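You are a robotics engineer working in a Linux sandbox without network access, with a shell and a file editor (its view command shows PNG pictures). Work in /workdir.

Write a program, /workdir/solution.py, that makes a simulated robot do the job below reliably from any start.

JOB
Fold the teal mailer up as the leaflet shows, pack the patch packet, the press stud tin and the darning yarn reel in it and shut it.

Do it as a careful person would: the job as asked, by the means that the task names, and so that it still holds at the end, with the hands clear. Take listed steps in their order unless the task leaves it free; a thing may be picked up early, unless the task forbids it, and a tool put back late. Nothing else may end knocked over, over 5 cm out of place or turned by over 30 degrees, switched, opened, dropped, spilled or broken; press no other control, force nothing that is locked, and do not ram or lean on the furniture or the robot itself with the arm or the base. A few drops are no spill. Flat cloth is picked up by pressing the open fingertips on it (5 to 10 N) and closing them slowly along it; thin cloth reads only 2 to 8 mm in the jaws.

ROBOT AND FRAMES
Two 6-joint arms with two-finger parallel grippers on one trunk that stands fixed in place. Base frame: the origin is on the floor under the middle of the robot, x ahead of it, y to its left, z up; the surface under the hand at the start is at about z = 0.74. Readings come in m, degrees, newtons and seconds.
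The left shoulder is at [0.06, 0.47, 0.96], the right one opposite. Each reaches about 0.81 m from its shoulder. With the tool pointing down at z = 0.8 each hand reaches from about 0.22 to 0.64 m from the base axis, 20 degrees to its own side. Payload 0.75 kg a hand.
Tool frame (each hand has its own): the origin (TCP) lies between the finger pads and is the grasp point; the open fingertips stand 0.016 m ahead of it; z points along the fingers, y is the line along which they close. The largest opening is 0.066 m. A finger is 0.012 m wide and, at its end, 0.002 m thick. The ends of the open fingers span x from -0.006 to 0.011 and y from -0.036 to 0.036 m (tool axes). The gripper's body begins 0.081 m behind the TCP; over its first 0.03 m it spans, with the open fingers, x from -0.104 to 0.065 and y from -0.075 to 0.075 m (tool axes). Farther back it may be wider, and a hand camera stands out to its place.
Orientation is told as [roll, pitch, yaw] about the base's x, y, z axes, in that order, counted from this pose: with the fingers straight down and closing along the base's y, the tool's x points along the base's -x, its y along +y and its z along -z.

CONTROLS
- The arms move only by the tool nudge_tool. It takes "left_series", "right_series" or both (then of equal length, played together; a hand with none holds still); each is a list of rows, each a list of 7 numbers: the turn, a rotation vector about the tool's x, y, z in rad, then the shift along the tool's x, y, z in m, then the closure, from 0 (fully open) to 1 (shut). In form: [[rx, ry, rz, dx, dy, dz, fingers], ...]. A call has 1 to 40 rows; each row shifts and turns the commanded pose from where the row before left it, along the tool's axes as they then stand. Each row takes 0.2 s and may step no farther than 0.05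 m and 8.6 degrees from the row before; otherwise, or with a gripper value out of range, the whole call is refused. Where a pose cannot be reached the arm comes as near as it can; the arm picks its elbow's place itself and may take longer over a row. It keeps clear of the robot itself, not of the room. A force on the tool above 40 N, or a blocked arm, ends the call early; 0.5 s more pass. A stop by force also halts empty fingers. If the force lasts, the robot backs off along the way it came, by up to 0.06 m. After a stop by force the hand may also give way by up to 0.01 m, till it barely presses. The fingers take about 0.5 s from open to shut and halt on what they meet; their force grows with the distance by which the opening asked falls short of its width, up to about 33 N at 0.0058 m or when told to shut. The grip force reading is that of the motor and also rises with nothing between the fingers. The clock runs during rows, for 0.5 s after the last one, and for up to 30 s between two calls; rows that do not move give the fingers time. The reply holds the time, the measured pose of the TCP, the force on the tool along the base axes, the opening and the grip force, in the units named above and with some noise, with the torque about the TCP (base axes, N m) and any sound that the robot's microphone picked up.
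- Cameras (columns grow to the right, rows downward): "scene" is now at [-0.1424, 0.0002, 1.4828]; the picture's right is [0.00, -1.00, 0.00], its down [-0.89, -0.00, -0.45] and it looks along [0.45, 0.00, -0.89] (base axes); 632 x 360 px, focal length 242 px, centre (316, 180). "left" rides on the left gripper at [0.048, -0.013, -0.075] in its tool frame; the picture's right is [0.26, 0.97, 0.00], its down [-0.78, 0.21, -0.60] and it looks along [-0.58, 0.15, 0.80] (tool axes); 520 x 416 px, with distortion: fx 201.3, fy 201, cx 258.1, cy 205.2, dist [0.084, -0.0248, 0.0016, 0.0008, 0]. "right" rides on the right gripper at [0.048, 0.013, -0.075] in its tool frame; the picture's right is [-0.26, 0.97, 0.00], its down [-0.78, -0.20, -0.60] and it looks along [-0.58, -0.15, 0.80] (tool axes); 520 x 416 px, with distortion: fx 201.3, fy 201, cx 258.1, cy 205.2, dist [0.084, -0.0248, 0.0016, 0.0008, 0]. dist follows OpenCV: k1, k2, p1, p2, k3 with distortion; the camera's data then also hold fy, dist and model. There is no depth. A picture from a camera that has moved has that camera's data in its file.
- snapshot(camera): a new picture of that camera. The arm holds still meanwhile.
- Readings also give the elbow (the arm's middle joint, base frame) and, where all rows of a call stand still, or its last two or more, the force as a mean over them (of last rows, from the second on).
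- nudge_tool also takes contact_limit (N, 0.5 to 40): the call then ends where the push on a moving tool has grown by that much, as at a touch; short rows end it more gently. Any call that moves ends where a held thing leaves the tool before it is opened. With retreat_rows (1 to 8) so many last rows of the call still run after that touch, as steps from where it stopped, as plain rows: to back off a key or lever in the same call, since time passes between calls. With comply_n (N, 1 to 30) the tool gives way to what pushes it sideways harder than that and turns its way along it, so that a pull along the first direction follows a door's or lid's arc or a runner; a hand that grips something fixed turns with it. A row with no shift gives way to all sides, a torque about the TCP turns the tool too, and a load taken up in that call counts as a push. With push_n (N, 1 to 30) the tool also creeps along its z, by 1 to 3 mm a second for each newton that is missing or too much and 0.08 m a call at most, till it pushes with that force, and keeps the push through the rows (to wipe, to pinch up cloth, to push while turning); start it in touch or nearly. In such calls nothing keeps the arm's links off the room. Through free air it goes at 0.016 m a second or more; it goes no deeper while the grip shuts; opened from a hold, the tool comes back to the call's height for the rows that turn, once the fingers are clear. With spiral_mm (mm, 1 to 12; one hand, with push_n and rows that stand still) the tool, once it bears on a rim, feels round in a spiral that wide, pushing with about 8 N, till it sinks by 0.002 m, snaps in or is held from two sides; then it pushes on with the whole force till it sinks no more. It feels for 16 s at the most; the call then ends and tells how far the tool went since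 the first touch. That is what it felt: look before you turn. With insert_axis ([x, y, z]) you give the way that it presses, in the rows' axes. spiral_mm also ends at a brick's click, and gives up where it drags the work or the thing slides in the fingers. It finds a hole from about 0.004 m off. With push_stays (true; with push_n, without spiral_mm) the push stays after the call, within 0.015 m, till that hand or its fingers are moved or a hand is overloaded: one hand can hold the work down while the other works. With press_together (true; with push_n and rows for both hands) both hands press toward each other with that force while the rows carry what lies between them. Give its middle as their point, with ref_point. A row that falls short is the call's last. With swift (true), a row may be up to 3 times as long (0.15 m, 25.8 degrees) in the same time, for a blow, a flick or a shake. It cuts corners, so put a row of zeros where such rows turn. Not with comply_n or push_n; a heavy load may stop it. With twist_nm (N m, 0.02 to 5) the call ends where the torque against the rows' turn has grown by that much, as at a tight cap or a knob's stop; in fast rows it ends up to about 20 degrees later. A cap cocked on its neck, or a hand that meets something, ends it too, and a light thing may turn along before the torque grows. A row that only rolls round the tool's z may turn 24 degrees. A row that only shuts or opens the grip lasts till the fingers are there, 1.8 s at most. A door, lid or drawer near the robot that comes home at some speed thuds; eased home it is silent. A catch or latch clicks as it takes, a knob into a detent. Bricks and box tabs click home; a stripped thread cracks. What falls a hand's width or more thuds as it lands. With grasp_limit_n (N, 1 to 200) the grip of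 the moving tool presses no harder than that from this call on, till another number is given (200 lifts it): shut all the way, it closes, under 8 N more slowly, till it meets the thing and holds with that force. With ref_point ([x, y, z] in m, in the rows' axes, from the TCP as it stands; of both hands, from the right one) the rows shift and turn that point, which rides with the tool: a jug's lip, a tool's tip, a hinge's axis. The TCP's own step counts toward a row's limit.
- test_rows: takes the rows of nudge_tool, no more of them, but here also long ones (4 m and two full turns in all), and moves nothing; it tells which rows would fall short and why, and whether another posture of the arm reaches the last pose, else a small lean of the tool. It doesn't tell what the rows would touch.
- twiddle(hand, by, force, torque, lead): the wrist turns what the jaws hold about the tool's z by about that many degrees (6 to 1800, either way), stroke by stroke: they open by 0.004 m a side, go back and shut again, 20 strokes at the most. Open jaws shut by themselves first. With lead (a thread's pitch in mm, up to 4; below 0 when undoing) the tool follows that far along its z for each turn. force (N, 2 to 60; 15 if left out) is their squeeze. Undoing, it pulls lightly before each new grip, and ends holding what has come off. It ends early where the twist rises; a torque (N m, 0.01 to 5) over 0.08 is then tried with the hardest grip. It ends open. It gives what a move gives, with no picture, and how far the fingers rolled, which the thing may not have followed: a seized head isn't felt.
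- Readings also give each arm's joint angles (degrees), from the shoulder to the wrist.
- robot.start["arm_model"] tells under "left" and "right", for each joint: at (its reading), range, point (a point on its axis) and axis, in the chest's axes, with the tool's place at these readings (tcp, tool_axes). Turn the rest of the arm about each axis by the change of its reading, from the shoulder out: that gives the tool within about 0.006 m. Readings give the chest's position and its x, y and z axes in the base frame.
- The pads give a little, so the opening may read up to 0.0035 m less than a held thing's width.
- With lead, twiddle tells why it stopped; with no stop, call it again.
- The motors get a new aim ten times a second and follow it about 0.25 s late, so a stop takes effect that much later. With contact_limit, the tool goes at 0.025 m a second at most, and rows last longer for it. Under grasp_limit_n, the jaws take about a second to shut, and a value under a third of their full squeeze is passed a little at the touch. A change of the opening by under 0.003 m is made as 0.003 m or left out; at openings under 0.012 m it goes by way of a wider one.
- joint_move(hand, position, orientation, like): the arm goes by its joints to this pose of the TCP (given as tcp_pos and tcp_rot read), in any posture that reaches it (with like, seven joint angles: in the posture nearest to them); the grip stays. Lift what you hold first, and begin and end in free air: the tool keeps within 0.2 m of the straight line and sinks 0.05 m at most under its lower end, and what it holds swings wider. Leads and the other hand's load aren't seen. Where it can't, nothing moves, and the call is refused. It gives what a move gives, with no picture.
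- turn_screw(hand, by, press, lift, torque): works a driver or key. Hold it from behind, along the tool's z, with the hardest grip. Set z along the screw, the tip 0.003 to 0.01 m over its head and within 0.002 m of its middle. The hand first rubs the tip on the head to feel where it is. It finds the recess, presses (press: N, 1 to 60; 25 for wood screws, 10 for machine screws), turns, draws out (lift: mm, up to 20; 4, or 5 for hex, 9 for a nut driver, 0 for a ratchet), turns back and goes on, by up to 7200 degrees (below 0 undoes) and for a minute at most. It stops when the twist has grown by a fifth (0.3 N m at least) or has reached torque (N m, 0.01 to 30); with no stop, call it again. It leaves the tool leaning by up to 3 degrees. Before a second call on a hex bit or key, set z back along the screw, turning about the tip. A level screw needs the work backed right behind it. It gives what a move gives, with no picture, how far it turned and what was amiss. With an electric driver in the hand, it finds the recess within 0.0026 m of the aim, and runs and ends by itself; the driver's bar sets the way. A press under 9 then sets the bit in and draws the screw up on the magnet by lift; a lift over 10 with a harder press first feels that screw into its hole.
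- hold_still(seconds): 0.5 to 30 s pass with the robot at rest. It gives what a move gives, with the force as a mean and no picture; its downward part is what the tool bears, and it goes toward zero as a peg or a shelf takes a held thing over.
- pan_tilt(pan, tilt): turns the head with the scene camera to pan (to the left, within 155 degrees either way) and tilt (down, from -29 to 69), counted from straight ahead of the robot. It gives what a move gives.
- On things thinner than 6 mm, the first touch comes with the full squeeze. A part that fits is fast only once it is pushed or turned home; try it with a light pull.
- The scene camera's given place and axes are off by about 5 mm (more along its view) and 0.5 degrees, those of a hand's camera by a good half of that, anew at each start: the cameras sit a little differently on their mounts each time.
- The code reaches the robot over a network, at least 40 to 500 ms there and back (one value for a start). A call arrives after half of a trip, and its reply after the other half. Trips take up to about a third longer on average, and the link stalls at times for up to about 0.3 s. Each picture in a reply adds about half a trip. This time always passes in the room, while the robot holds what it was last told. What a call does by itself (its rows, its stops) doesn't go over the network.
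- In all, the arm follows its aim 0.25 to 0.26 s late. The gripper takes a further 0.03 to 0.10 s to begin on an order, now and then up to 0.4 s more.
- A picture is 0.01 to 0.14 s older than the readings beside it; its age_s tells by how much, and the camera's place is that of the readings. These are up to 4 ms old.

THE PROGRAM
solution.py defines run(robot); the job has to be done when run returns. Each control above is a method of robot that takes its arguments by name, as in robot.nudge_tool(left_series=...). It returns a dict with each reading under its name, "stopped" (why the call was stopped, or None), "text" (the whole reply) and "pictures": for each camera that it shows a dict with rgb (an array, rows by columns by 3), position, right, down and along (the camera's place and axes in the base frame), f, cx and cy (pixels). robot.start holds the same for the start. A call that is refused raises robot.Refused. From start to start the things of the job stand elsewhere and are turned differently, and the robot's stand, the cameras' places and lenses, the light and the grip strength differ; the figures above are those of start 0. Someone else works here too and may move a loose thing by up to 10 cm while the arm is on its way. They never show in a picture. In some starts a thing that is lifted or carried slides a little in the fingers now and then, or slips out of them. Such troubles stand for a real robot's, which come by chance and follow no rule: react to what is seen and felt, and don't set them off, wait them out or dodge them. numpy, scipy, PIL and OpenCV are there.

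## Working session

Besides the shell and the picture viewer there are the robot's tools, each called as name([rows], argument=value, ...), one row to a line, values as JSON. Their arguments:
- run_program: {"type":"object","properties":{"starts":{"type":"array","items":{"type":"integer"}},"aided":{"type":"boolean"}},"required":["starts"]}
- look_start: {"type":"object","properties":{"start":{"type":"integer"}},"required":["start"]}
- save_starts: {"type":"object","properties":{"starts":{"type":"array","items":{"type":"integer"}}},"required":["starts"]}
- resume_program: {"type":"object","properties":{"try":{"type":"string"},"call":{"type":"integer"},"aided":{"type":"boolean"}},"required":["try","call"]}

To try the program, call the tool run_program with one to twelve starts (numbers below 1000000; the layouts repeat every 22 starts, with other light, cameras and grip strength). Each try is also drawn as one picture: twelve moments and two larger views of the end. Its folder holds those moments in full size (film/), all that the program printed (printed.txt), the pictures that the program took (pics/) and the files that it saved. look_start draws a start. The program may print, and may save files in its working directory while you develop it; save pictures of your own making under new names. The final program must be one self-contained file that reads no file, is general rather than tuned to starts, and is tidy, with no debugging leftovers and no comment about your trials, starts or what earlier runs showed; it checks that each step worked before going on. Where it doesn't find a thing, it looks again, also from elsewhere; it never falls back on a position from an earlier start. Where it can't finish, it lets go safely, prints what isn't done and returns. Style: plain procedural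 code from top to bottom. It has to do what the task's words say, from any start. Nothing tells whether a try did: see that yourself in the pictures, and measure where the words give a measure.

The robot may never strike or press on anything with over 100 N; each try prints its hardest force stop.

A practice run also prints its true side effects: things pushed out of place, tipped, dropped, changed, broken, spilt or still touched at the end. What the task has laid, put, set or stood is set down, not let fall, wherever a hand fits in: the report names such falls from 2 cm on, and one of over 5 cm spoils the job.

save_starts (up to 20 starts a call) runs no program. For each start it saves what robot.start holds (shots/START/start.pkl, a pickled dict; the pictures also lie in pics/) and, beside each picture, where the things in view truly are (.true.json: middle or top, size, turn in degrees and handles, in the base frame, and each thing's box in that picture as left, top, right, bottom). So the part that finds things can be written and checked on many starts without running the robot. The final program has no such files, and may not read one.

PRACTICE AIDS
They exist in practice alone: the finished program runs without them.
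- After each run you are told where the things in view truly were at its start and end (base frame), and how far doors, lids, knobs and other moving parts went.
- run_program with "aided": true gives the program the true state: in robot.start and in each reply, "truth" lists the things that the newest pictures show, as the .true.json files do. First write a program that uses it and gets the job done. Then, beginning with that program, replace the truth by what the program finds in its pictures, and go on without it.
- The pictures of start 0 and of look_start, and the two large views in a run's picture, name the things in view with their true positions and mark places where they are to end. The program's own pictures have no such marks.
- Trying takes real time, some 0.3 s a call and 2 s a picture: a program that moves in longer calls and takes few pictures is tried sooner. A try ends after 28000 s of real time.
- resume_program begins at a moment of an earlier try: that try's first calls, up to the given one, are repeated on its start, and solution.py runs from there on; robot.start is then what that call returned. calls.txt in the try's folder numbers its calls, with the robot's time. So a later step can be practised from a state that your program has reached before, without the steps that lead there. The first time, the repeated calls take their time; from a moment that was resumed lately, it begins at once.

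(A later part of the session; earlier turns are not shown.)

```bash
cd /workdir && cat d2/h_steps.py
```

```text
# ---------------------------------------------------------------- gripping the mailer

HOME, TRAY_HOME, BRINK = 378, 372, TABLE_EDGE + 72


def lid_grip(s):
    return "lid", vec(64 * s, 154, MID), tool((s * cos(20), sin(20), 0), (0, -1, 0))


def wall_grip(s, lean=37, x=25):
    return "front", vec(x * s, -76, MID), tool((s * sin(lean), -cos(lean), 0), (s, 0, 0))


def pinch(grips, distance, opening, via=None):
    """Each hand comes to its grip along its fingers, looks from close by and takes the card."""
    move({s: [*(via or {}).get(s, ()), backed(on(*grip), distance, gap=opening, wrist=1)] for s, grip in grips.items()})
    for _ in range(3):
        expected = {s: on(*grip)["p"] for s, grip in grips.items()}
        look(*grips)
        if all(np.linalg.norm(on(*grip)["p"] - expected[s]) < 12 for s, grip in grips.items()):
            break
        move({s: [backed(on(*grip), distance)] for s, grip in grips.items()})
    move({s: [backed(on(*grip), 0.6 * distance), on(*grip)] for s, grip in grips.items()})
    settle(*grips, within=3, tries=1)
    move({s: [dict(gap=0, rows=4), dict(rows=2)] for s in grips})
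    require(all(1 < gap(s) < 5 for s in grips), "the fingers missed the card")
    S["hold"].update(grips)
    S["widths"].update(dict.fromkeys(grips, 2))
    look(*grips)


def let_go(hands, distance, opening, lift=0):
    for s in hands:
        del S["hold"][s], S["widths"][s]
    free = {s: dict(S["aim"][s], p=S["aim"][s]["p"] + lift * UP, gap=opening, push=NO_PUSH) for s in hands}
    move({s: [dict(gap=opening, rows=3, push=NO_PUSH), free[s], backed(free[s], distance)] for s in hands})


def bent(angles, doubt=4):
    S["box"] = dict(S["box"], **angles)
    S["doubt"].update(dict.fromkeys(angles, doubt))


# ---------------------------------------------------------------- front and back walls

# For pulling and for pushing the blank: where a fingertip lands, where it seats, its wrist's and its camera's side,
# and the lift in N that keeps it from wedging on the table when it slides away from its shoulder.
EAR_NOTCH = dict(landing=(155, 71), seat=(145.5, 61), wrist=(0.2, -0.2, 1), camera=(1, 1, 0), lift=4)
WING_NOTCH = dict(landing=(116, 119), seat=(104.5, 116), wrist=(-0.12, 0.12, 1), camera=(-1, -1, 0), lift=1)


def slide_to(y):
    """Two fingertips in the blank's notches push it until it lies square in the middle, at this distance."""
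    def at(s, spot, z, box, **more):
        notch, mirror = notches[s], vec(s, 1, 1)
        return on("base", mirror * (*notch[spot], z), tool(mirror * notch["wrist"], mirror * notch["camera"]), box=box, **more)

    def sliding(s, box):
        goal, here = at(s, "seat", 0, box), S["aim"][s]["p"]
        away = unit(goal["p"] - here + 0.01) @ unit((here - shoulder(s)) * (1, 1, 0))
        return dict(goal, push=(notches[s]["lift"] * max(away, 0) - 2) * UP)

    place = lambda: vec(*S["box"]["p"][:2], yaw_of(S["box"]))
    missing = lambda: vec(0, y, 0) - place()
    for _ in range(6):
        look()
        if (abs(missing()) < (12, 3.5, 2.2)).all():
            return
        onward = {s: (vec(145 * s, y, 0) - on("base", (145 * s, 0, 0))["p"]) @ S["box"]["R"][:, 1] for s in HAND}
        notches = {s: WING_NOTCH if onward[s] > 0 else EAR_NOTCH for s in HAND}
        dev_note("onward", onward)
        move({s: [at(s, "landing", 45, S["box"], gap=0, wrist=1)] for s in HAND})
        expected = missing()
        look(LEFT, RIGHT)
        if abs(missing() - expected).max() > 6:
            continue
        ahead = place()
        box = flat_box(*ahead)
        move({s: [at(s, "landing", 8, box)] for s in HAND})
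        settle(LEFT, RIGHT, within=3, tries=1)
        move({s: [at(s, "landing", 0, box, rows=2), {}, at(s, "seat", 0, box, rows=3, push=-2 * UP)] for s in HAND})
        for gain in (0.95, 0.8, 0.8, 0.8, 0.8):
            way = [flat_box(*(ahead + u * gain * missing())) for u in np.linspace(0.2, 1, 5)]
            ahead = ahead + gain * missing()
            move({s: [*(sliding(s, box) for box in way), {}] for s in HAND}, step=8)
            lag = np.mean([S["aim"][s]["p"] - tip_pose(s)[0] for s in HAND], 0)
            S["box"] = flat_box(*(ahead - lag * (1, 1, 0)))
            look(LEFT, RIGHT)
            dev_note("tips", *[(S["box"]["R"].T @ (tip_pose(s)[0] - S["box"]["p"])).round(1) for s in HAND], *[(tip_pose(s)[0] - S["aim"][s]["p"]).round() for s in HAND])
            if (abs(missing()) < (8, 2, 1.3)).all() or abs(ahead - place()).max() > 30:
                break
        clear = {s: tip_pose(s)[0] + 4 * unit(at(s, "landing", 0, S["box"])["p"] - at(s, "seat", 0, S["box"])["p"]) for s in HAND}
        move({s: [dict(p=clear[s], rows=2), dict(p=clear[s] + 6 * UP, rows=2, push=NO_PUSH),
                  dict(p=clear[s] + (60 * s, 0, 110))] for s in HAND})
    require(False, "the mailer does not come to lie square")


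def take_by_lid():
    """The right hand presses the front wall down over the table's edge, so the lid rises for the left hand."""
    slide_to(BRINK)
    flat = S["box"]
    R = tool((0.3, 0.42, 1), (0, 1, 0))
    press = lambda z, **more: on("base", (35, -102, z), R, box=flat, **more)
    raised = lambda a: tipped(flat, (0, TABLE_EDGE - flat["p"][1], 0), (a, 0, 0))
    ready = backed(on(*lid_grip(LEFT), box=raised(28)), 90, gap=66, wrist=1)
    move({RIGHT: [on("base", (110, 20, 100)), on("base", (60, -40, 100), R, wrist=1), press(25)],
          LEFT: [on("base", (-150, 60, 150)), ready]})
    settle(RIGHT)
    move({RIGHT: [press(4, rows=3), press(-10, rows=5)]})
    S["box"] = raised(28)
    look(LEFT, others=[raised(a) for a in range(0, 46, 3)])
    require(S["box"]["p"][2] > 22, "the lid did not rise")
    pinch({LEFT: lid_grip(LEFT)}, 70, 66)
    move({RIGHT: [press(10, rows=3), on("base", (45, -95, 50), box=flat), on("base", (130, -60, 190), box=flat), parked(RIGHT)]})


def pitched(y, z, a, x=0, **angles):
    return shaped(p=vec(x, y, z), R=rx(-a), **angles)


def take_by_front():
    """The left hand lifts the blank by its lid and holds the front wall out for the right hand."""
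    follow(tipped(pitched(HOME, 0, 0), (0, -110, 0), (22, 0, 0), (-10, -70, 34)), pitched(325, 145, 0, -30), pitched(345, 200, 25, -30))
    dev_fault("lift")
    bent({name: S["box"][name] for name in ("front", "back", "lid")}, 3)
    grip = wall_grip(RIGHT, 21, 64)
    pinch({RIGHT: grip}, 70, 66, via={RIGHT: [dict(on(*grip), p=vec(170, 250, 320), wrist=1)]})


def fold_back_wall():
    """The hands on the lid and on the front wall fold the back wall far over, so that it stays upright."""
    follow(pitched(360, 160, 32, -20, front=6, back=50, lid=0), pitched(HOME, 110, 46, front=12, back=120))
    dev_fault("fold")
    settle(LEFT, RIGHT, within=3, tries=1)
    follow(pitched(HOME, 110, 46, front=12, back=158, lid=-11))
    for _ in range(5):
        settle(LEFT, RIGHT, tries=1)
        wait(2.5)
    dev_peek()
    S["trim"] = {s: np.zeros(6) for s in HAND}
    follow(pitched(HOME, 80, 25, front=40, back=95, lid=0), pitched(HOME, 25, 5, front=80, back=90), pitched(HOME, 6, 0, front=89, back=90))
    settle(LEFT, RIGHT, within=3, tries=2)
    bent({side(s, "back ear"): -8 for s in HAND}, 5)
    look(LEFT, RIGHT)
    follow(shaped(p=vec(0, HOME, 1), R=EYE, front=92, back=89, lid=0))
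    let_go([LEFT], 80, 60)
    look(LEFT)
    require(S["box"]["back"] > 78, "the back wall does not stay up")


def raise_walls():
    if not S["hold"]:
        make_room()
        take_by_lid()
    if LEFT not in S["hold"]:
        pinch({LEFT: lid_grip(LEFT)}, 70, 66)
    if RIGHT not in S["hold"]:
        take_by_front()
    mark("both")
    fold_back_wall()


def hold_front(s, y=HOME):
    """Hand s takes over the front wall, stands it upright and sets the mailer down square in the middle."""
    if s not in S["hold"]:
        grip = wall_grip(s)
        pinch({s: grip}, 60, 30, via={s: [backed(on(*grip), 110, wrist=1)]})
    if -s in S["hold"]:
        let_go([-s], 60, 30, lift=14)
        move({-s: [on("base", (-200 * s, -60, 170))]})
    level = shaped(p=vec(0, y, 1), R=EYE, front=91)
    follow(dict(level, p=vec(0, y, 5)), level)
    settle(s, within=2.5, tries=1)
    look()


# ---------------------------------------------------------------- ears and side walls

def finger(point, R, opening, other, **more):
    """A goal that puts one fingertip at a point of the mailer, with the second finger toward the side given."""
    half = R[:, 1] * np.sign(R[:, 1] @ other) * opening / 2
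    return on("base", vec(*point) + half, R, gap=opening, **more)


def fold_ear(s, wall):
    """Pushes an ear round its crease with one finger and squeezes it toward its wall."""
    f = 1 if wall == "back" else -1
    name = side(s, wall + " ear")
    R = tool((s * sin(61), -0.06 * f, cos(61)), (0, -0.04, -1))
    at = lambda x, y, opening, **more: finger((s * x, f * y, 33), R, opening, (0, f, 0), **more)
    hold_front(-s)
    dev_fault(name)
    ready = at(122, 85, 42)
    move({s: [dict(ready, p=ready["p"] + vec(70 * s, 0, 45), wrist=1), ready]})
    move({s: [at(124, 56, 44), at(120, 38, 46), at(108, 26, 48), dict(rows=4), at(92, 20, 48), at(84, 20, 45), at(74, 22, 39),
              at(62, 30, 29), at(58, 42, 14)]}, step=12)
    wait(2.5)
    bent({name: 160}, 2)
    look()
    squeezed = gap(s) < 19 and np.linalg.norm(tip_pose(s)[0] - at(58, 42, 14)["p"]) < 14
    dev_note("ear", round(gap(s), 1), tip_pose(s)[0] - at(58, 42, 14)["p"])
    loose = at(66, 25, 35)["p"]
    move({s: [at(66, 25, 35), dict(p=loose + vec(22 * s, 0, 36)), dict(p=loose + vec(60 * s, 0, 45)),
              dict(p=loose + vec(110 * s, -55 * f, 55))]})
    bent({name: 95}, 6)
    look(s, others=[shaped(**{name: a}) for a in range(-20, 51, 10)])
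    require(squeezed and 78 < S["box"][name] < 112, "the %s does not stay folded" % name)


def leaning(s, a, back=None):
    """Tool axes for the work on a side wall: leaning outward by a, and back from the lid when nearly upright."""
    return ry(s * a) @ rx(back or np.interp(a, (0, 10, 30), (30, 15, 0))) @ tool((0, 0, 1), (0, -1, 0))


def backstop(x, y, z, **more):
    return on("base", (x, y, z), tool((0.72, 0.45, 0.53), (0.2, -0.3, -1)), gap=0, **more)


def stand_back_wall():
    """Nudges the back wall upright, so that its ears leave room under the side walls' tops."""
    move({RIGHT: [backstop(210, 80, 110, wrist=1), backstop(110, 85, 45), backstop(75, 72, 42),
                  backstop(75, 53, 42, rows=4), dict(rows=3)]})
    dev_peek()
    move({RIGHT: [backstop(75, 72, 42, rows=6), backstop(110, 85, 45), backstop(210, 80, 110)]})
    look()


def roll_wall(s):
    """Gets a finger under a side panel, curls it over the ears and squeezes it down inside."""
    def at(x, z, a, opening, back=None, **more):
        return finger((s * x, np.interp(z, (30, 80), (2, -12)), z), leaning(s, a, back), opening, (s, 0, 0), **more)

    curled = lambda *angles: dict(zip((side(s, part) for part in ("outer", "top", "inner")), angles))
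    hold_front(-s)
    if s == RIGHT:
        stand_back_wall()
    level = S["box"]
    lying, kinked = level[side(s, "outer")] < 30, level[side(s, "top")] > 35
    if lying:
        ready, under = at(250, 50, 55, 0, wrist=1), [at(185, 42, 55, 0), at(130, 26, 55, 0)] if kinked else [at(185, 38, 55, 0)]
        rolled = dict(tipped(level, (-93.3 * s, 0, 0), (0, -14 * s, 0)), **{side(-s, "outer"): max(level[side(-s, "outer")], 14)})
        move({s: [dict(ready, p=ready["p"] + 60 * UP)]})
        follow(rolled)
        move({s: [ready, *under]})
        follow(level)
    if lying and kinked:
        move({s: [at(118, 36, 45, 0), at(101, 42, 30, 0), dict(rows=15), at(170, 50, 50, 0, rows=6)]})
        dev_peek()
    if lying and not kinked:
        way = [at(165, 62, 48, 0), at(135, 80, 30, 0), at(102, 84, 10, 20), at(78, 73, 0, 36), at(68, 62, 0, 40), at(63, 45, 0, 42)]
    else:
        way = [at(160, 120, 45, 60, wrist=1), at(105, 78, 45, 60), at(74, 76, 32, 48), at(58, 68, 25, 42, 5), at(56, 58, 15, 41, 18),
               at(56, 50, 10, 40, 30), at(58, 36, 0, 38)]
    S["heard"] = ""
    move({s: [*way, at(62, 18, 0, 40)]}, step=12)
    dev_peek()
    move({s: [at(68, 22, 0, 32, rows=2), at(76, 27, 0, 21, rows=3), at(82, 32, 0, 13, rows=3), at(86.5, 35, 0, 7, rows=3), dict(rows=2)]})
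    squeezed = gap(s)
    move({s: [at(86.5, 30, 0, 7, rows=4, push=-12 * UP), dict(rows=2)]})
    dev_note("gap", round(squeezed, 1), round(gap(s), 1))
    dev_peek()
    bent(curled(90, 80, 100), 2)
    move({s: [at(84, 24, 0, 12, rows=3, push=NO_PUSH), at(76, 24, 0, 28, rows=2), at(76, 80, 0, 28), at(110, 110, 20, 0)]})
    look(s, others=[shaped(**curled(a, *rest)) for a in range(0, 71, 10) for rest in ((0.7 * a, 1.2 * a), (88, 0))])
    require(5 < squeezed < 13 and S["box"][side(s, "outer")] > 80, "the %s wall does not stay rolled" % HAND[s])


def lock_wall(s):
    """Rolls a side wall and presses on its inner ridge until both its tabs have clicked into their slots."""
    press = lambda z, **more: on("base", (68 * s, 0, z), leaning(s, 52), gap=0, **more)
    roll_wall(s)
    for force in (16, 20, 24):
        move({s: [press(75), press(57, rows=2), press(57, push=-force * UP, rows=4), dict(rows=2)]})
        dev_peek()
        move({s: [press(60, push=NO_PUSH, rows=2), on("base", (110 * s, 0, 110))]})
        if S["heard"].count("click") >= 2:
            break
    dev_note("click", S["heard"].count("click"))
    require("click" in S["heard"], "the %s wall does not lock" % HAND[s])
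    bent({side(s, "outer"): 90, side(s, "top"): 86, side(s, "inner"): 93, side(s, "front ear"): 90, side(s, "back ear"): 90}, 0.5)
    bent({"front": 89, "back": 89}, 1.5)
    look(s)


def slide_tray(goal=(0, TRAY_HOME, 0)):
    """The open jaws straddle the tray's two front corners, or its two back corners, and push it to the middle."""
    def at(s, box, clear=0, z=26, **more):
        R = tool((s * sin(50), 0, cos(50)), (0, 0.36 * f, -1))
        return on("base", (s * (86 + clear), f * (28 + min(clear / 2, 12)), z), R, box=box, gap=66, **more)

    place = vec(*S["box"]["p"][:2], yaw_of(S["box"]))
    f = 1 if place[1] > goal[1] else -1
    way = [flat_box(*(place + u * (goal - place))) for u in np.linspace(0, 1, 5)]
    move({s: [at(s, way[0], 100, 110, wrist=1), at(s, way[0], 24)] for s in HAND})
    settle(LEFT, RIGHT, within=3, tries=1)
    move({s: [*(at(s, box, rows=3, push=vec(-2 * s, -f, 0)) for box in way), {}] for s in HAND})
    dev_note("slide", goal, *[(tip_pose(s)[0] - S["aim"][s]["p"]).round(1) for s in HAND])
    S["box"] = shaped(p=way[-1]["p"], R=way[-1]["R"])
    move({s: [at(s, way[-1], 24, rows=3, push=NO_PUSH), at(s, way[-1], 100, 110), parked(s)] for s in HAND})


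def centre_tray():
    """Leaves the tray square in the middle, with both hands free."""
    for s in list(S["hold"]):
        move({-s: [*outward(-s, 20), parked(-s)]})
        hold_front(s, TRAY_HOME)
        let_go([s], 60, 30, lift=14)
        move({s: [on("base", (220 * s, -40, 150)), parked(s)]})
    for _ in range(3):
        look()
        x, y, _ = S["box"]["p"]
        if abs(x) < 20 and -4 < y - TRAY_HOME < 14 and abs(yaw_of(S["box"])) < 6:
            return
        slide_tray()
    require(False, "the tray does not come to stand square")


# ---------------------------------------------------------------- the things

PACKER = {PACKET: LEFT, TIN: RIGHT, REEL: RIGHT}
BERTH = {PACKET: (-41, 6), TIN: (38, 19), REEL: (5, -19)}
HAND_SHAPE = np.array([(0, y, z) for y, z in ((36, 0), (-36, 0), (42, -25), (-42, -25), (70, -110), (-70, -110), (0, -200))]
                      + [(-100, 0, -120), (-50, 0, -120), (55, 0, -100)], float)


def grip_of(name):
    """The tool's axes and the fingertips' height for a thing in the tray; the hand leans away from the nearer wall."""
    return rx(19 + 0.42 * BERTH[name][1]) @ tool((0, 0, 1), (0, 1, 0)), SIZE[name][2] / 2 - 2


def radius_of(name):
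    return np.hypot(*SIZE[name][:2]) if name == PACKET else SIZE[name][0]


def obstacles_for(name):
    """Points on the mailer's raised parts and on the other things."""
    points = [p0 + RIM[RIM_PANEL == k] @ R0.T for k, (p0, R0) in enumerate(frames(S["box"]).values())]
    for other, thing in S["things"].items():
        if other != name:
            points.append([thing["p"] + rz(a) @ vec(radius_of(other), 0, SIZE[other][2]) for a in range(0, 360, 30)])
    points = np.vstack(points)
    return points[points[:, 2] > 10]


def ease(s, p, R, obstacles):
    """How far a pose is from the arm's limits and from obstacles."""
    q = postures(s, p, R)[0]
    reach = 605 - np.linalg.norm(p - WRIST * R[:, 2] - shoulder(s))
    hand = p + HAND_SHAPE @ R.T
    room = np.linalg.norm(hand[:, None] - obstacles, axis=2).min(initial=100)
    off_robot = min(np.maximum(hand[:, 1] - 205, hand[:, 2] - 135).min(), np.linalg.norm((hand - shoulder(s))[:, :2], axis=1).min() - 150)
    return min(*(JOINT_HIGH - q), *(q - JOINT_LOW), q[4] - 12, reach / 3, room / 2 - 4, off_robot / 2)


def in_tray(p):
    return S["box"]["left top"] > 45 and (abs((p - S["box"]["p"]) @ S["box"]["R"]) < (85, 53, 60)).all()


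def grasp_of(name, thing):
    """The easiest grasp of a thing: across its width, and the nearest to how the hand is turned."""
    s, obstacles = PACKER[name], obstacles_for(name)
    R, z = grip_of(name)
    yaws = thing["yaw"] + vec(-90, 90) if name == PACKET or thing["lying"] else np.arange(-165, 181, 15)
    if in_tray(thing["p"]):
        R = rx(19 + 0.42 * (thing["p"] - S["box"]["p"])[1]) @ tool((0, 0, 1), (0, 1, 0))
        return dict(p=thing["p"] + (z + CARD) * UP, R=rz(min(yaws, key=abs)) @ R, gap=2 * SIZE[name][1] + 14)
    merit = lambda R: min(20, *(ease(s, thing["p"] + (z + up) * UP, R, obstacles) for up in (0, 100)))
    R = max((rz(a) @ R for a in yaws), key=lambda R: merit(R) - np.linalg.norm(turn_of(R @ S["aim"][s]["R"].T)) / 100)
    return dict(p=thing["p"] + z * UP, R=R, gap=66)


def pick_up(name):
    s, width = PACKER[name], 2 * SIZE[name][1]
    above = lambda grasp, up, **more: dict(grasp, p=grasp["p"] + up * UP, **more)
    for _ in range(5):
        thing = find(name)
        grasp = grasp_of(name, thing)
        if in_tray(thing["p"]):
            move({s: [parked(s), dict(grasp, p=vec(250 * s, 330, 130), wrist=1), dict(p=grasp["p"] + (0, -20, 100))]})
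        else:
            aslant = grasp["p"] + 55 * unit(grasp["R"][:, 0] * (1, 1, 0)) + 35 * UP
            move({s: [dict(grasp, p=vec(300 * s, thing["p"][1], 150), wrist=1), above(grasp, 90), dict(p=aslant), {}]})
            thing = thing if dev_dry() else find_in(snap(s), name, thing["p"], (35, 35))
        if thing:
            grasp = grasp_of(name, thing)
            move({s: [above(grasp, 35, wrist=1), dict(grasp, rows=3)]})
            settle(s, within=2, tries=1)
            play({s: [dict(S["aim"][s], gap=0)] * 8}, grasp_limit_n=7.5)
            dev_note(name, "gap", round(gap(s), 1))
            dev_peek()
            if dev_dry() or -8 < gap(s) - width < 3:
                S["widths"][s] = width
                return
            open_hand(s, grasp["gap"])
        move({s: [*outward(s, 100), parked(s)]})
    require(False, "the %s could not be picked up" % name)


def outward(s, lift):
    """Goals that lift a hand and take it to its side, where it is free to turn."""
    x, y, z = S["aim"][s]["p"]
    return [dict(p=vec(x, y, z + lift)), dict(p=vec(s * max(s * x, 300), y, z + lift))]


def open_hand(s, opening):
    """Opens the fingers, and only then lifts the limit on their force."""
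    opened = dict(S["aim"][s], gap=min(opening, 66))
    play({s: [opened] * 4})
    play({s: [opened]}, grasp_limit_n=200)


def set_down(s, way_in, way_out):
    move({s: [*way_in[:-1], dict(way_in[-1], rows=4), dict(rows=2)]})
    dev_peek()
    open_hand(s, S["widths"].pop(s) + 6)
    move({s: [*way_out, parked(s)]})


def in_the_way(p, radius):
    """Whether a thing there would be met by the blank on its way to the table's edge, or by the later work."""
    if abs(p[0]) < (265 if p[1] < HOME + 90 + radius else 150) + radius:
        return True
    for u in np.linspace(0, 1, 6):
        rim = RIM @ rz(u * yaw_of(S["box"])).T + u * S["box"]["p"] + (1 - u) * vec(0, BRINK, 0)
        if np.linalg.norm((rim - p)[:, :2], axis=1).min() < radius + 22:
            return True
    return False


def set_aside(name):
    """Takes a thing, just clear of the table, to the nearest free spot that it can get to in a straight line."""
    s = PACKER[name]
    pick_up(name)
    here, R = S["aim"][s]["p"], S["aim"][s]["R"]
    obstacles = obstacles_for(name)
    spots = [vec(x * s, y, here[2]) for x in range(200, 420, 10) for y in range(280, 600, 10)]
    spots.sort(key=lambda p: np.linalg.norm(p - here))
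    merit = lambda p: min(ease(s, here + u * (p - here), R, obstacles) + 8 * (1 - u) for u in (0.25, 0.5, 0.75, 1))
    apart = lambda p: np.linalg.norm((obstacles - p)[:, :2], axis=1).min(initial=100) > radius_of(name) + 25
    free = [p for p in spots if apart(p) and not in_the_way(p, radius_of(name) + 10)]
    require(free, "there is no room to set the %s aside" % name)
    spot = max(free[:60], key=lambda p: min(merit(p), 10) - np.linalg.norm(p - here) / 20)
    set_down(s, [dict(p=here + 10 * UP), dict(p=spot + 10 * UP), dict(p=spot)], [dict(p=spot + 70 * UP)])
    S["things"][name]["p"] = spot * (1, 1, 0)


def make_room():
    for name in PACKER:
        find(name)
    for name in PACKER:
        if in_the_way(S["things"][name]["p"], radius_of(name)):
            set_aside(name)


def lies_in_tray(view, name):
    """Whether something other than teal card shows where a thing's top should be."""
    x, y = BERTH[name]
    spots = [on("base", (x + dx, y + dy, CARD + SIZE[name][2]))["p"] for dx in range(-12, 13, 4) for dy in range(-12, 13, 4)]
    share = (tealness(colours(view, project(view, np.array([spots])))) < 0.08).mean()
    dev_note("in tray", name, round(share, 2))
    return share > 0.3


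def pack(name):
    s, (x, y) = PACKER[name], BERTH[name]
    R, z = grip_of(name)
    put = lambda up, dy=0: on("base", (x, y + dy, CARD + z + up), R)
    if s not in S["widths"]:
        centre_tray()
        p = find(name)["p"]
        if in_tray(p) and (name == REEL or np.linalg.norm(p - put(-z)["p"]) < 10):
            del S["things"][name]
            return
        pick_up(name)
    way = [dict(p=S["aim"][s]["p"] + 25 * UP)]
    if not in_tray(S["aim"][s]["p"]):
        move({s: [*outward(s, 55), on("base", (290 * s, 0, z + 55), R, wrist=1), on("base", (190 * s, -20, z + 75), R)]})
        dev_fault("carry " + name)
        look(s)
        way = [on("base", (170 * s, -20, z + 85), R), put(80, -20)]
        dev_over("over " + name, s, way)
    set_down(s, [*way, put(25, -3), put(0)], [put(30, -3), put(85, -20), on("base", (290 * s, -20, 140))])
    del S["things"][name]
    if dev_dry(): return
    require(lies_in_tray(look()[0], name), "the %s is not in the tray" % name)


# ---------------------------------------------------------------- the lid

def crease_wings():
    """Both hands pinch the lid's wings and bend them inward, first together, then each far over."""
    grips = {s: (side(s, "wing"), vec(107 * s, 176, MID), tool((s * cos(65), sin(65), 0), (s, 0, 0))) for s in HAND}
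    centre_tray()
    pinch(grips, 60, 40)
    wings = lambda left, right: shaped(**{"left wing": left, "right wing": right})
    for shape in (wings(55, 55), wings(106, 55), wings(55, 106)):
        follow(shape, push={s: (-2 * s, 0, 0) for s in HAND})
        wait(2.5)
        dev_peek()
        dev_fault("wings")
    follow(dict(wings(62, 62), p=vec(0, TRAY_HOME - 5, 0), R=EYE), dict(wings(60, 60), p=vec(0, TRAY_HOME - 5, 0), R=EYE))
    let_go(HAND, 50, 16)
    bent({side(s, "wing"): 58 for s in HAND}, 8)
    look(LEFT, RIGHT)


def squeeze_wings():
    """With one finger behind the lid, the other folds each wing nearly flat, so that it stays square."""
    def at(s, angle, opening, d=32, **more):
        point = vec(s * (82.5 + d * cos(angle)), 175, MID + d * sin(angle) - opening / 2)
        return on("lid", point, tool((s * cos(8), sin(8), 0), (0, -1, 0)), gap=opening, **more)

    centre_tray()
    move({s: [backed(at(s, 50, 54), 45, wrist=1), at(s, 50, 54), at(s, 70, 54, rows=2), at(s, 90, 52, rows=2), at(s, 110, 46, rows=2),
              at(s, 130, 35, rows=2), at(s, 145, 23, rows=2), at(s, 162, 12, rows=2)] for s in HAND})
    wait(3.5)
    dev_peek()
    move({s: [at(s, 135, 34, rows=2), at(s, 108, 66, 60, rows=4), dict(rows=2), backed(at(s, 108, 66, 60), 85)] for s in HAND})
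    bent({side(s, "wing"): 95 for s in HAND}, 6)
    look(LEFT, RIGHT, others=[shaped(**{side(s, "wing"): a}) for s in HAND for a in (20, 40, 60)])
    require(all(82 < S["box"][side(s, "wing")] < 110 for s in HAND), "the wings do not stay folded")


def look_at_lid():
    """Both hands look from the sides, where the lid and its tuck flap stand out against the table."""
    angles = [(0, 0), (0, 15), (0, 30), *((lid, 62) for lid in range(0, 61, 6)), (66, 105), (74, 100), (82, 94), (90, 88)]
    shapes = lambda: [shaped(lid=lid, tuck=tuck) for lid, tuck in angles]
    move({s: [dict(p=vec(230 * s, 400, 150), R=tool((0.82 * s, 0.1, 0.57), (0, -1, 0)), gap=66, wrist=1), {}] for s in HAND})
    S["doubt"].update(lid=3, tuck=6)
    views = look(LEFT, RIGHT, others=shapes())
    if dev_dry(): return
    S["box"] = likeliest(views, shapes(), S["box"])
    dev_note("lid", round(S["box"]["lid"]), round(S["box"]["tuck"]))


def back_tray():
    """Sets the right fingertips against the back wall, so that the tray cannot slide away."""
    centre_tray()
    move({RIGHT: [backstop(170, 85, 110, wrist=1), backstop(30, 70, 50),
                  backstop(30, 56.5 - max(S["box"]["p"][1] - TRAY_HOME - 3, 0), 50, rows=4), {}]})
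    settle(RIGHT, within=3, tries=1)
    note_backstop()


def leave_tray():
    move({LEFT: [dict(p=S["aim"][LEFT]["p"] + 30 * UP), parked(LEFT)], RIGHT: [backstop(50, 75, 48), backstop(200, 80, 110)]})


def note_backstop():
    p, onward = S["box"]["p"], S["box"]["R"][:, 1]
    S["box"] = shaped(p=p + onward * ((tip_pose(RIGHT)[0] - p) @ onward - 56.3))


def crease_tuck():
    """The right hand backs the tray while the left pinches the tuck flap and bends it."""
    back_tray()
    grip = "tuck", vec(30, 250, MID), tool((-cos(68), sin(68), 0), (-1, 0, 0))
    pinch({LEFT: grip}, 40, 40, via={LEFT: [on("base", (-170, 40, 220)), backed(on(*grip), 50, gap=40, wrist=1)]})
    follow(shaped(lid=6, tuck=30), shaped(lid=4, tuck=70), shaped(lid=1, tuck=99), push={LEFT: (0, 0, -2)})
    wait(3)
    dev_peek()
    dev_shove("crease")
    follow(shaped(lid=2, tuck=57))
    let_go([LEFT], 45, 24)
    bent({"tuck": 55, "lid": 1})
    leave_tray()
    look_at_lid()
    require(S["box"]["tuck"] > 42, "the tuck flap does not stay bent")


def on_tuck(lid, angle, opening, d=27, **more):
    """A goal with one fingertip on the tuck flap, bent to this angle, and the other behind the lid."""
    R = rx(-14) @ rz(np.interp(lid, (8, 42), (27, -4))) @ tool((0, 1, 0), (-1, 0, 0))
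    first = vec(20, 216.4 + d * cos(angle), MID + d * sin(angle))
    return on("lid", first - R[:, 1] * np.sign(R[2, 1]) * opening / 2, R, box=shaped(lid=lid), gap=opening, **more)


def tuck_in():
    """Holds the tuck flap bent inward and swings the lid down until the flap is behind the front wall."""
    lid, start = S["box"]["lid"], min(S["box"]["tuck"], 68) - 12
    move({LEFT: [dict(parked(LEFT), gap=50), backed(on_tuck(lid, start, 50, 70), 35, wrist=1), backed(on_tuck(lid, start, 50), 30),
                 on_tuck(lid, start, 50), on_tuck(max(lid, 4), 75, 50, rows=2), on_tuck(max(lid, 15), 98, 42, rows=3),
                 on_tuck(max(lid, 20), 110, 32, rows=3), *(on_tuck(max(lid, a), 112, 31, rows=2) for a in (30, 40))]})
    dev_note("tuck err", (tip_pose(LEFT)[0] - S["aim"][LEFT]["p"]).round(1), round(lid), round(start))
    dev_peek()
    dev_shove("tuck")
    for lids in ((50,), (57,), (61, 65), (70,)):
        note_backstop()
        move({LEFT: [*(on_tuck(a, 120, 27, rows=2) for a in lids), {}]})
        if lids[0] < 60:
            settle(LEFT, within=2, tries=1)
        dev_note("tuck err", (tip_pose(LEFT)[0] - S["aim"][LEFT]["p"]).round(1), (tip_pose(RIGHT)[0] - S["aim"][RIGHT]["p"]).round(1))
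        dev_peek()
        dev_shove("tuck%d" % lids[-1])
        require(tip_pose(LEFT)[0][2] < S["aim"][LEFT]["p"][2] + 6, "the tuck flap is caught")
    note_backstop()
    move({LEFT: [on_lid(70, 30, rows=6), on_lid(70, 50, rows=2), dict(rows=2)]})
    dev_peek()


def on_lid(lid, opening, height=0, **more):
    """A goal with one fingertip on the lid, near its free edge, and the other in front of it."""
    R, first = rx(22) @ tool((0, 0, 1), (-1, 0, 0)), on("lid", (20, 202, -height), box=shaped(lid=lid))["p"]
    return dict(more, R=R, gap=opening, p=first - R[:, 1] * np.sign(R[1, 1]) * opening / 2)


def shut_lid():
    """Creases the tuck flap and tucks it in, as far as that is still to do, and presses the lid home."""
    dev_displace()
    look_at_lid()
    if S["box"]["tuck"] < 42:
        crease_tuck()
        mark("tuck")
    back_tray()
    if S["box"]["lid"] < 63:
        tuck_in()
    else:
        move({LEFT: [parked(LEFT), on_lid(70, 50, 40, wrist=1)]})
    move({LEFT: [on_lid(80, 50, rows=3), on_lid(92, 50, rows=4, push=-5 * UP)]})
    wait(4)
    dev_peek()
    move({LEFT: [on_lid(90, 50, 40, push=NO_PUSH)]})
    bent({"lid": 90, "tuck": 88})
    leave_tray()
    look_at_lid()
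    require(S["box"]["lid"] > 84, "the lid does not stay shut")
```

```bash
cd /workdir && cat d2/a_base.py d2/b_move.py d2/z_run.py
```

```text
"""Folds the teal mailer, packs the three things in it and shuts it.

The hands first survey the flat blank, which calibrates the arms and cameras. From then on a model of the
mailer's panels is fitted to pictures between the moves, and every move is planned on that model.
"""
import re

import cv2
import numpy as np
from scipy.optimize import least_squares
from scipy.spatial.transform import Rotation

# All lengths are in mm and all angles in degrees, in the table frame: X to the robot's right,
# Y ahead, Z up from the table top. A hand or a side is -1 (left) or +1 (right).
LEFT, RIGHT, SCENE = -1, 1, 0
HAND = {LEFT: "left", RIGHT: "right"}
TO_TABLE = np.array([[0.0, -1, 0], [1, 0, 0], [0, 0, 1]])
TABLE_Z = 740.0
TABLE_EDGE = 223.0
EYE = np.eye(3)
UP = EYE[2]
DOWNWARD = np.diag([-1.0, 1, -1])
NO_PUSH = np.zeros(3)

# What is known so far: the last reply, the arms' aims and errors, the mailer's shape, the grips and the things.
S = {}


# ---------------------------------------------------------------- small geometry

def vec(*v):
    return np.array(v, float)


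def unit(v):
    return np.asarray(v, float) / np.linalg.norm(v)


def cos(a):
    return np.cos(np.radians(a))


def sin(a):
    return np.sin(np.radians(a))


def wrap(a, period=360):
    return (a + period / 2) % period - period / 2


def turn(v):
    return cv2.Rodrigues(np.radians(np.asarray(v, float)))[0]


def turn_of(R):
    return np.degrees(Rotation.from_matrix(R).as_rotvec())


def rx(a):
    return turn((a, 0, 0))


def ry(a):
    return turn((0, a, 0))


def rz(a):
    return turn((0, 0, a))


def tool(wrist, camera):
    """Tool axes from the direction tip -> wrist and the side that the camera is on."""
    z = -unit(wrist)
    x = unit(vec(*camera) - z * (z @ camera))
    return np.column_stack([x, np.cross(z, x), z])


def to_table(p):
    return TO_TABLE @ (1000 * np.asarray(p, float)) - TABLE_Z * UP


# ---------------------------------------------------------------- the arms

TIP = 16.0
WRIST = 216.0
UPPER_ARM = vec(59.5, 0, 300)
FOREARM = 300.0
JOINT_LOW = vec(-172, -101, 5, -170, -101, -170)
JOINT_HIGH = vec(172, 67, 175, 170, 122, 170)
JOINT_STIFFNESS = vec(100, 265, 227, 25, 70, 10)
JOINT_FRICTION = vec(0.17, 0.38, 0.36, 0.19, 0.23, 0.22)
FRICTION_PER_NM = vec(0, 0.106, 0.058, 0.05, 0.05, 0)
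SAG_PER_NM = vec(0, 0.161, 0.106, 0.37, 0.147, 0)


def shoulder(s):
    return vec(470 * s, 60, 220)


def chain(s, q):
    """Fingertip pose, and the point and axis of each joint."""
    R1 = rz(90 + s * q[0]) @ ry(q[1])
    R2 = R1 @ ry(q[2])
    R3 = R2 @ rz(s * q[3])
    R = R3 @ ry(q[4]) @ rz(s * q[5])
    base = shoulder(s)
    elbow = base + R1 @ UPPER_ARM
    wrist = elbow + FOREARM * R2[:, 2]
    points = np.array([base, base, elbow, wrist, wrist, wrist])
    axes = np.array([s * UP, R1[:, 1], R1[:, 1], s * R2[:, 2], R3[:, 1], s * R[:, 2]])
    return wrist + WRIST * R[:, 2], R, points, axes


def fk(s, q):
    return chain(s, q)[:2]


def postures(s, p, R):
    """Both wrist postures that put the fingertips at a pose."""
    w = p - WRIST * R[:, 2] - shoulder(s)
    upper = np.linalg.norm(UPPER_ARM)
    kink = np.degrees(np.arctan2(UPPER_ARM[0], UPPER_ARM[2]))
    e = np.arccos(np.clip((w @ w - upper ** 2 - FOREARM ** 2) / (2 * upper * FOREARM), -1, 1))
    lean = np.arctan2(np.hypot(w[0], w[1]), w[2]) - np.arctan2(FOREARM * np.sin(e), upper + FOREARM * np.cos(e))
    heading = np.degrees(np.arctan2(-w[0], w[1]))
    q1, q2 = np.degrees(lean) - kink, np.degrees(e) + kink
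    M = (rz(90 + heading) @ ry(q1 + q2)).T @ R
    a, b, c = np.degrees([np.arctan2(M[1, 2], M[0, 2]), np.arccos(np.clip(M[2, 2], -1, 1)), np.arctan2(M[2, 1], -M[2, 0])])
    return [vec(s * heading, q1, q2, s * a, b, s * c), vec(s * heading, q1, q2, wrap(s * a + 180), -b, wrap(s * c + 180))]


def ik(s, p, R, near):
    """The joints for a pose that follow on from those given."""
    return min((near + wrap(q - near) for q in postures(s, p, R)), key=lambda q: abs(q - near).sum())


def lead(s, q, rising, push):
    """How far the joints' command has to lie beyond q to make up for their friction, the arm's weight and a push."""
    p, R, points, axes = chain(s, q)
    torques = lambda at, force, joints: np.cross(axes, at - points) @ force * (np.arange(6) < joints) / 1000
    weight = (torques(0.25 * points[0] + 0.75 * points[2], -7.7 * UP, 2) + torques((points[2] + points[3]) / 2, -7.3 * UP, 3)
              + torques(points[3] + 100 * R[:, 2], -9.4 * UP, 6))
    friction = JOINT_FRICTION + FRICTION_PER_NM * abs(weight)
    return (2 * rising - 1) * friction - SAG_PER_NM * weight + np.degrees(torques(p, push, 6) / JOINT_STIFFNESS)


# ---------------------------------------------------------------- the mailer

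CARD = 2.8
MID = CARD / 2


def make_panels():
    """Name -> parent, a point on the crease, its axis and the outline, all on the flat blank."""
    panels = {
        "base": (None, None, None, [(-93.3, -54), (93.3, -54), (93.3, 54), (-93.3, 54)]),
        "front": ("base", (0, -54), (-1, 0), [(-90, -111.5), (-11.3, -111.5), (-7.8, -103.5), (0, -100.2), (7.8, -103.5),
                                              (11.3, -111.5), (90, -111.5), (90, -54), (-90, -54)]),
        "back": ("base", (0, 54), (1, 0), [(-90, 54), (90, 54), (90, 111.8), (-90, 111.8)]),
        "lid": ("back", (0, 111.8), (1, 0), [(-82.5, 111.8), (82.5, 111.8), (82.5, 216.4), (-82.5, 216.4)]),
        "tuck": ("lid", (0, 216.4), (1, 0), [(-76.9, 216.4), (76.9, 216.4), (76.9, 250), (72.2, 259.7), (65.7, 264.9), (57, 267.5),
                                             (-57, 267.5), (-65.7, 264.9), (-72.2, 259.7), (-76.9, 250)]),
    }
    paired = [
        ("front ear", "front", [(90, -109.4), (113, -108.4), (139.3, -94), (139.3, -57.3), (90, -57.3)]),
        ("back ear", "back", [(90, 57.3), (139.3, 57.3), (139.3, 94), (113, 108.4), (90, 109.4)]),
        ("wing", "lid", [(82.5, 113.5), (100, 121), (109, 128.5), (118.7, 140), (130.3, 159), (130.3, 193), (82.5, 208.4)]),
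        ("outer", "base", [(93.3, -55.1), (151.4, -55.1), (151.4, 55.1), (93.3, 55.1)]),
        ("top", "outer", [(151.4, -51.2), (158.1, -51.2), (158.1, 51.2), (151.4, 51.2)]),
        ("inner", "top", [(158.1, -51.1), (213.7, -47.9), (213.7, 47.9), (158.1, 51.1)]),
    ]
    for name, parent, outline in paired:
        for s in (LEFT, RIGHT):
            mirrored = [(s * x, y) for x, y in outline][::s]
            panels[side(s, name)] = (parent if parent in panels else side(s, parent), (s * outline[0][0], 0), (0, -s), mirrored)
    return panels


def side(s, name):
    return HAND[s] + " " + name


PANELS = make_panels()
CREASES = list(PANELS)[1:]


def frames(box):
    """For each panel, the motion that takes it from the flat blank to where it is."""
    out = {"base": (box["p"], box["R"])}
    for name in CREASES:
        parent, point, axis, _ = PANELS[name]
        point, R = vec(*point, MID), turn(box[name] * vec(*axis, 0))
        p0, R0 = out[parent]
        out[name] = (p0 + R0 @ (point - R @ point), R0 @ R)
    return out


def flat_box(x, y, yaw=0):
    return dict({name: 0.0 for name in CREASES}, p=vec(x, y, 0), R=rz(yaw))


def tipped(box, point, rotation, shift=(0, 0, 0)):
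    """The box turned about one of its points by a rotation vector in its own axes, then shifted."""
    R = box["R"] @ turn(rotation)
    return dict(box, R=R, p=box["p"] + (box["R"] - R) @ vec(*point) + shift)


# ---------------------------------------------------------------- moving

def require(good, trouble):
    if not good:
        raise RuntimeError(trouble)


def joints_read(s):
    return np.delete(np.array(S["reply"][HAND[s] + "_joint angles"], float), 2)


def pose_read(s):
    roll, pitch, yaw = S["reply"][HAND[s] + "_tcp_rot"]
    R = TO_TABLE @ rz(yaw) @ ry(pitch) @ rx(roll) @ DOWNWARD
    return to_table(S["reply"][HAND[s] + "_tcp_pos"]) + TIP * R[:, 2], R


def motor_joints(s):
    return ik(s, *pose_read(s), joints_read(s))


def gap(s):
    return 1000 * S["reply"][HAND[s] + "_finger_gap"]


def true_pose(s, q):
    """Where the fingertips truly are at these readings. An arm errs in its joints' zeros and its shoulder's pose."""
    zeros, shift, tilt = np.split(S["arm"][s], (6, 9))
    p, R = fk(s, q + zeros)
    return shoulder(s) + shift + turn(tilt) @ (p - shoulder(s)), turn(tilt) @ R


def joints_for(s, p, R, near):
    zeros, shift, tilt = np.split(S["arm"][s], (6, 9))
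    return ik(s, shoulder(s) + (p - shoulder(s) - shift) @ turn(tilt), turn(tilt).T @ R, near + zeros) - zeros


def tip_pose(s):
    return true_pose(s, motor_joints(s))


def take_over(s):
    """Goes on from where the hand is; a joint move to that place makes the robot's commanded pose known."""
    q, (p, R) = motor_joints(s), tip_pose(s)
    S["aim"][s] = dict(S["aim"].get(s, dict(gap=min(gap(s), 66.0))), p=p, R=R, push=NO_PUSH)
    S["joints"][s], S["heading"][s], S["trim"][s] = q, np.full(6, 0.5), np.zeros(6)
    p, R = S["command"][s] = fk(s, q + lead(s, q, 0.5, NO_PUSH))
    position = (p - TIP * R[:, 2] + TABLE_Z * UP) @ TO_TABLE / 1000
    orientation = Rotation.from_matrix(TO_TABLE.T @ R @ DOWNWARD).as_euler("xyz", degrees=True)
    try:
        S["reply"] = S["robot"].joint_move(hand=HAND[s], position=position.tolist(), orientation=orientation.tolist(),
                                           like=S["reply"][HAND[s] + "_joint angles"])
        dev_after()
    except S["robot"].Refused as e:
        dev_note("REFUSED", e)
        S["command"][s] = pose_read(s)


def begin(robot):
    S.update(robot=robot, reply=robot.start, command={}, joints={}, aim={}, heading={}, trim={}, hold={}, heard="", things={},
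             arm={s: np.zeros(12) for s in HAND}, mount={s: np.zeros(6) for s in (*HAND, SCENE)},
             doubt=dict.fromkeys(CREASES, 0.5), widths={})


def row_to(s, aim):
    """The row that takes the true fingertips to an aim, allowing for the joints' errors, friction and give."""
    q = joints_for(s, aim["p"], aim["R"], S["joints"][s])
    S["trim"][s] = S["trim"][s] * np.exp(-abs(q - S["joints"][s]).max() / 15)
    S["heading"][s] = rising = np.clip(S["heading"][s] + (q - S["joints"][s]) / 0.15, 0, 1)
    S["joints"][s], S["aim"][s] = q, aim
    p, R = fk(s, q + lead(s, q, rising, aim["push"]) + S["trim"][s])
    p0, R0 = S["command"][s]
    tcp = p0 - TIP * R0[:, 2]
    shift, spin = R0.T @ (p - TIP * R[:, 2] - tcp), turn_of(R0.T @ R)
    shift *= min(1, 49.5 / (np.linalg.norm(shift) + 1e-9))
    spin *= min(1, 8.5 / (np.linalg.norm(spin) + 1e-9))
    R = R0 @ turn(spin)
    S["command"][s] = (tcp + R0 @ shift + TIP * R[:, 2], R)
    return [float(v) for v in (*np.radians(spin), *(shift / 1000), np.clip(1 - aim["gap"] / 66, 0, 1))]


def play(tracks, **options):
    """Runs a list of aims for each hand, one aim a row."""
    count, done = max(len(track) for track in tracks.values()), 0
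    while done < count:
        rows = range(done, min(done + 40, count))
        series = {HAND[s] + "_series": [row_to(s, track[min(i, len(track) - 1)]) for i in rows] for s, track in tracks.items()}
        S["reply"] = reply = S["robot"].nudge_tool(**series, **options)
        S["heard"] += reply["text"]
        dev_after()
        if reply["stopped"] or "out of reach" in reply["text"]:
            short = max(np.linalg.norm(tip_pose(s)[0] - S["aim"][s]["p"]) for s in tracks)
            for s in tracks:
                take_over(s)
            require("left the tool" in reply["text"] if reply["stopped"] else short < 15, "a move was cut short")
        check_grips()
        done += int(re.search(r"stopped in row (\d+)", reply["text"])[1]) if reply["stopped"] else len(rows)


def check_grips():
    for s, width in S["widths"].items():
        require(gap(s) > 0.4 * width, "the %s hand lost its grip" % HAND[s])


def wait(seconds):
    S["reply"] = S["robot"].hold_still(seconds=seconds)
    check_grips()


def settle(*hands, within=1.5, tries=3):
    """Trims the command until the fingertips are at their aim."""
    for _ in range(tries):
        off = [s for s in hands if np.linalg.norm(tip_pose(s)[0] - S["aim"][s]["p"]) > within]
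        if not off:
            return
        for s in off:
            q = motor_joints(s)
            missing = S["joints"][s] - q
            onward = (missing > 0) == (S["heading"][s] > 0.5)
            S["trim"][s] = S["trim"][s] + np.where(onward, missing, 0)
            S["joints"][s] = np.where(onward, S["joints"][s], q)
        play({s: [S["aim"][s]] * 2 for s in off})


def between(s, a, b, q, count):
    """Aims from a to b: a straight line for the tips; where b names a wrist posture, the turn goes by the joints."""
    spin = turn_of(a["R"].T @ b["R"])
    q = ik(s, a["p"], a["R"], q)
    goal = ik(s, b["p"], b["R"], q)
    wide = "wrist" in b
    if wide:
        goal = postures(s, b["p"], b["R"])[b["wrist"] < 0]
    steps = np.arange(1, count + 1) / count
    turns = [fk(s, q + (goal - q) * u)[1] if wide else a["R"] @ turn(spin * u) for u in steps]
    return [dict({k: a[k] + (b[k] - a[k]) * u for k in ("p", "gap", "push")}, R=R) for u, R in zip(steps, turns)], goal


def move(ways, step=25, **options):
    """Takes each hand through its list of goals; the hands reach goals of the same number together."""
    tracks = {s: [] for s in ways}
    last = {s: (S["aim"][s], S["joints"][s]) for s in ways}
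    for i in range(max(len(way) for way in ways.values())):
        goals = {s: dict(last[s][0], **(way[i] if i < len(way) else {})) for s, way in ways.items()}
        count = 1
        for s, goal in goals.items():
            aim, q = last[s]
            probe = [aim] + between(s, aim, goal, q, 6)[0]
            swing = 6 * max(np.linalg.norm(turn_of(a["R"].T @ b["R"])) for a, b in zip(probe, probe[1:]))
            travel = max(np.linalg.norm(goal["p"] - aim["p"]), 2 * abs(goal["gap"] - aim["gap"]))
            count = max(count, goal.pop("rows", 1), int(np.ceil(max(travel / step, swing / 7.5))))
        for s, goal in goals.items():
            aims, q = between(s, last[s][0], goal, last[s][1], count)
            tracks[s] += aims
            last[s] = (aims[-1], q)
    dev_check(tracks, None)
    play(tracks, **options)


def on(panel, point, R=None, box=None, **more):
    """A goal given on the flat blank, riding with a panel."""
    p0, R0 = frames(box or S["box"])[panel]
    return dict(more, p=p0 + R0 @ vec(*point), **({} if R is None else {"R": R0 @ R}))


def backed(goal, distance, **more):
    return dict(goal, p=goal["p"] - distance * goal["R"][:, 2], **more)


def follow(*boxes, step=18, swing=6, push=None):
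    """Takes the mailer through the given shapes and places; the hands that hold it ride with their panels."""
    tracks, shapes = {s: [] for s in S["hold"]}, []
    for b in boxes:
        a = S["box"]
        spin = turn_of(a["R"].T @ b["R"])
        blend = lambda u: dict({k: a[k] + (b[k] - a[k]) * u for k in ["p"] + CREASES}, R=a["R"] @ turn(spin * u))
        count = 1
        for hold in S["hold"].values():
            probe = [on(*hold, box=blend(u)) for u in np.linspace(0, 1, 5)]
            for g, h in zip(probe, probe[1:]):
                count = max(count, 4 * np.linalg.norm(h["p"] - g["p"]) / step, 4 * np.linalg.norm(turn_of(g["R"].T @ h["R"])) / swing)
        count = int(np.ceil(count))
        for i in range(1, count + 1):
            shapes.append(blend(i / count))
            for s, hold in S["hold"].items():
                tracks[s].append(dict(S["aim"][s], **on(*hold, box=shapes[-1]), push=vec(*(push or {}).get(s, (0, 0, 0)))))
        S["box"] = b
    dev_check(tracks, shapes)
    try:
        play(tracks)
    except RuntimeError:
        misfit = lambda box: sum(np.linalg.norm(on(*hold, box=box)["p"] - tip_pose(s)[0]) for s, hold in S["hold"].items())
        S["box"] = min(shapes, key=misfit)
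        raise


def shaped(**angles):
    return dict(S["box"], **angles)


# ---------------------------------------------------------------- the job

def retreat(aim):
    """A goal back along the fingers, but upward as far as that would bring the wrist too near to the robot."""
    goal, room = backed(aim, 60), max(backed(aim, WRIST)["p"][1] - 170, 0)
    return dict(goal, p=goal["p"] + max(aim["p"][1] - goal["p"][1] - room, 0) * vec(0, 1, 1))


def draw_back():
    """After a mishap: forgets lost grips and parks each hand that neither carries a thing nor holds the mailer up."""
    for s in list(S["widths"]):
        if gap(s) < 0.4 * S["widths"][s] or S["hold"].get(s, ("front",))[0] not in ("front", "lid"):
            del S["widths"][s]
            S["hold"].pop(s, None)
    for s in HAND:
        if s not in S["widths"]:
            take_over(s)
            open_hand(s, gap(s) + 22)
            move({s: [retreat(S["aim"][s])]})
            move({s: [*outward(s, 30), parked(s)]})


def put_everything_down():
    if S["hold"]:
        follow(shaped(p=vec(0, HOME, 1), R=EYE))
        let_go(list(S["hold"]), 60, 30, lift=14)
    for s in list(S["widths"]):
        up, aside = outward(s, 60)
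        set_down(s, [up, aside, dict(p=vec(*aside["p"][:2], 10))], [aside])
    draw_back()


def attempt(step, arguments=(), creases=()):
    """Whether a step worked within a few tries. creases: those that may have sprung back after a mishap."""
    for again in range(4):
        try:
            if again:
                draw_back()
                look_afresh(creases)
            step(*arguments)
            return True
        except (RuntimeError, S["robot"].Refused) as trouble:
            print("Trouble:", trouble)
            dev_peek()
            mark("trouble")
    return False


STEPS = [
    ("find the flat mailer", calibrate, (), []),
    ("raise the front and back walls", raise_walls, (), ["front", "back"]),
    *(("fold in the %s %s ear" % (HAND[s], wall), fold_ear, (s, wall), ["front"]) for s in HAND for wall in ("back", "front")),
    *(("roll and lock the %s wall" % HAND[s], lock_wall, (s,), ["front", side(s, "outer"), side(s, "top")]) for s in (RIGHT, LEFT)),
    *(("pack the " + name, pack, (name,), []) for name in PACKER),
    ("crease the lid's wings", crease_wings, (), ["left wing", "right wing"]),
    ("fold in the lid's wings", squeeze_wings, (), []),
    ("tuck the flap in and shut the lid", shut_lid, (), []),
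]
FROM = []


def run(robot):
    begin(robot)
    for i, (_, *step) in enumerate(STEPS):
        if dev_skip(i): continue
        if not dev_attempt(*step):
            attempt(put_everything_down)
            print("Not done:", "; ".join(words for words, *_ in STEPS[i:]))
            return
        mark(MARKS[i])
    print("The mailer is folded, packed and shut.")
```

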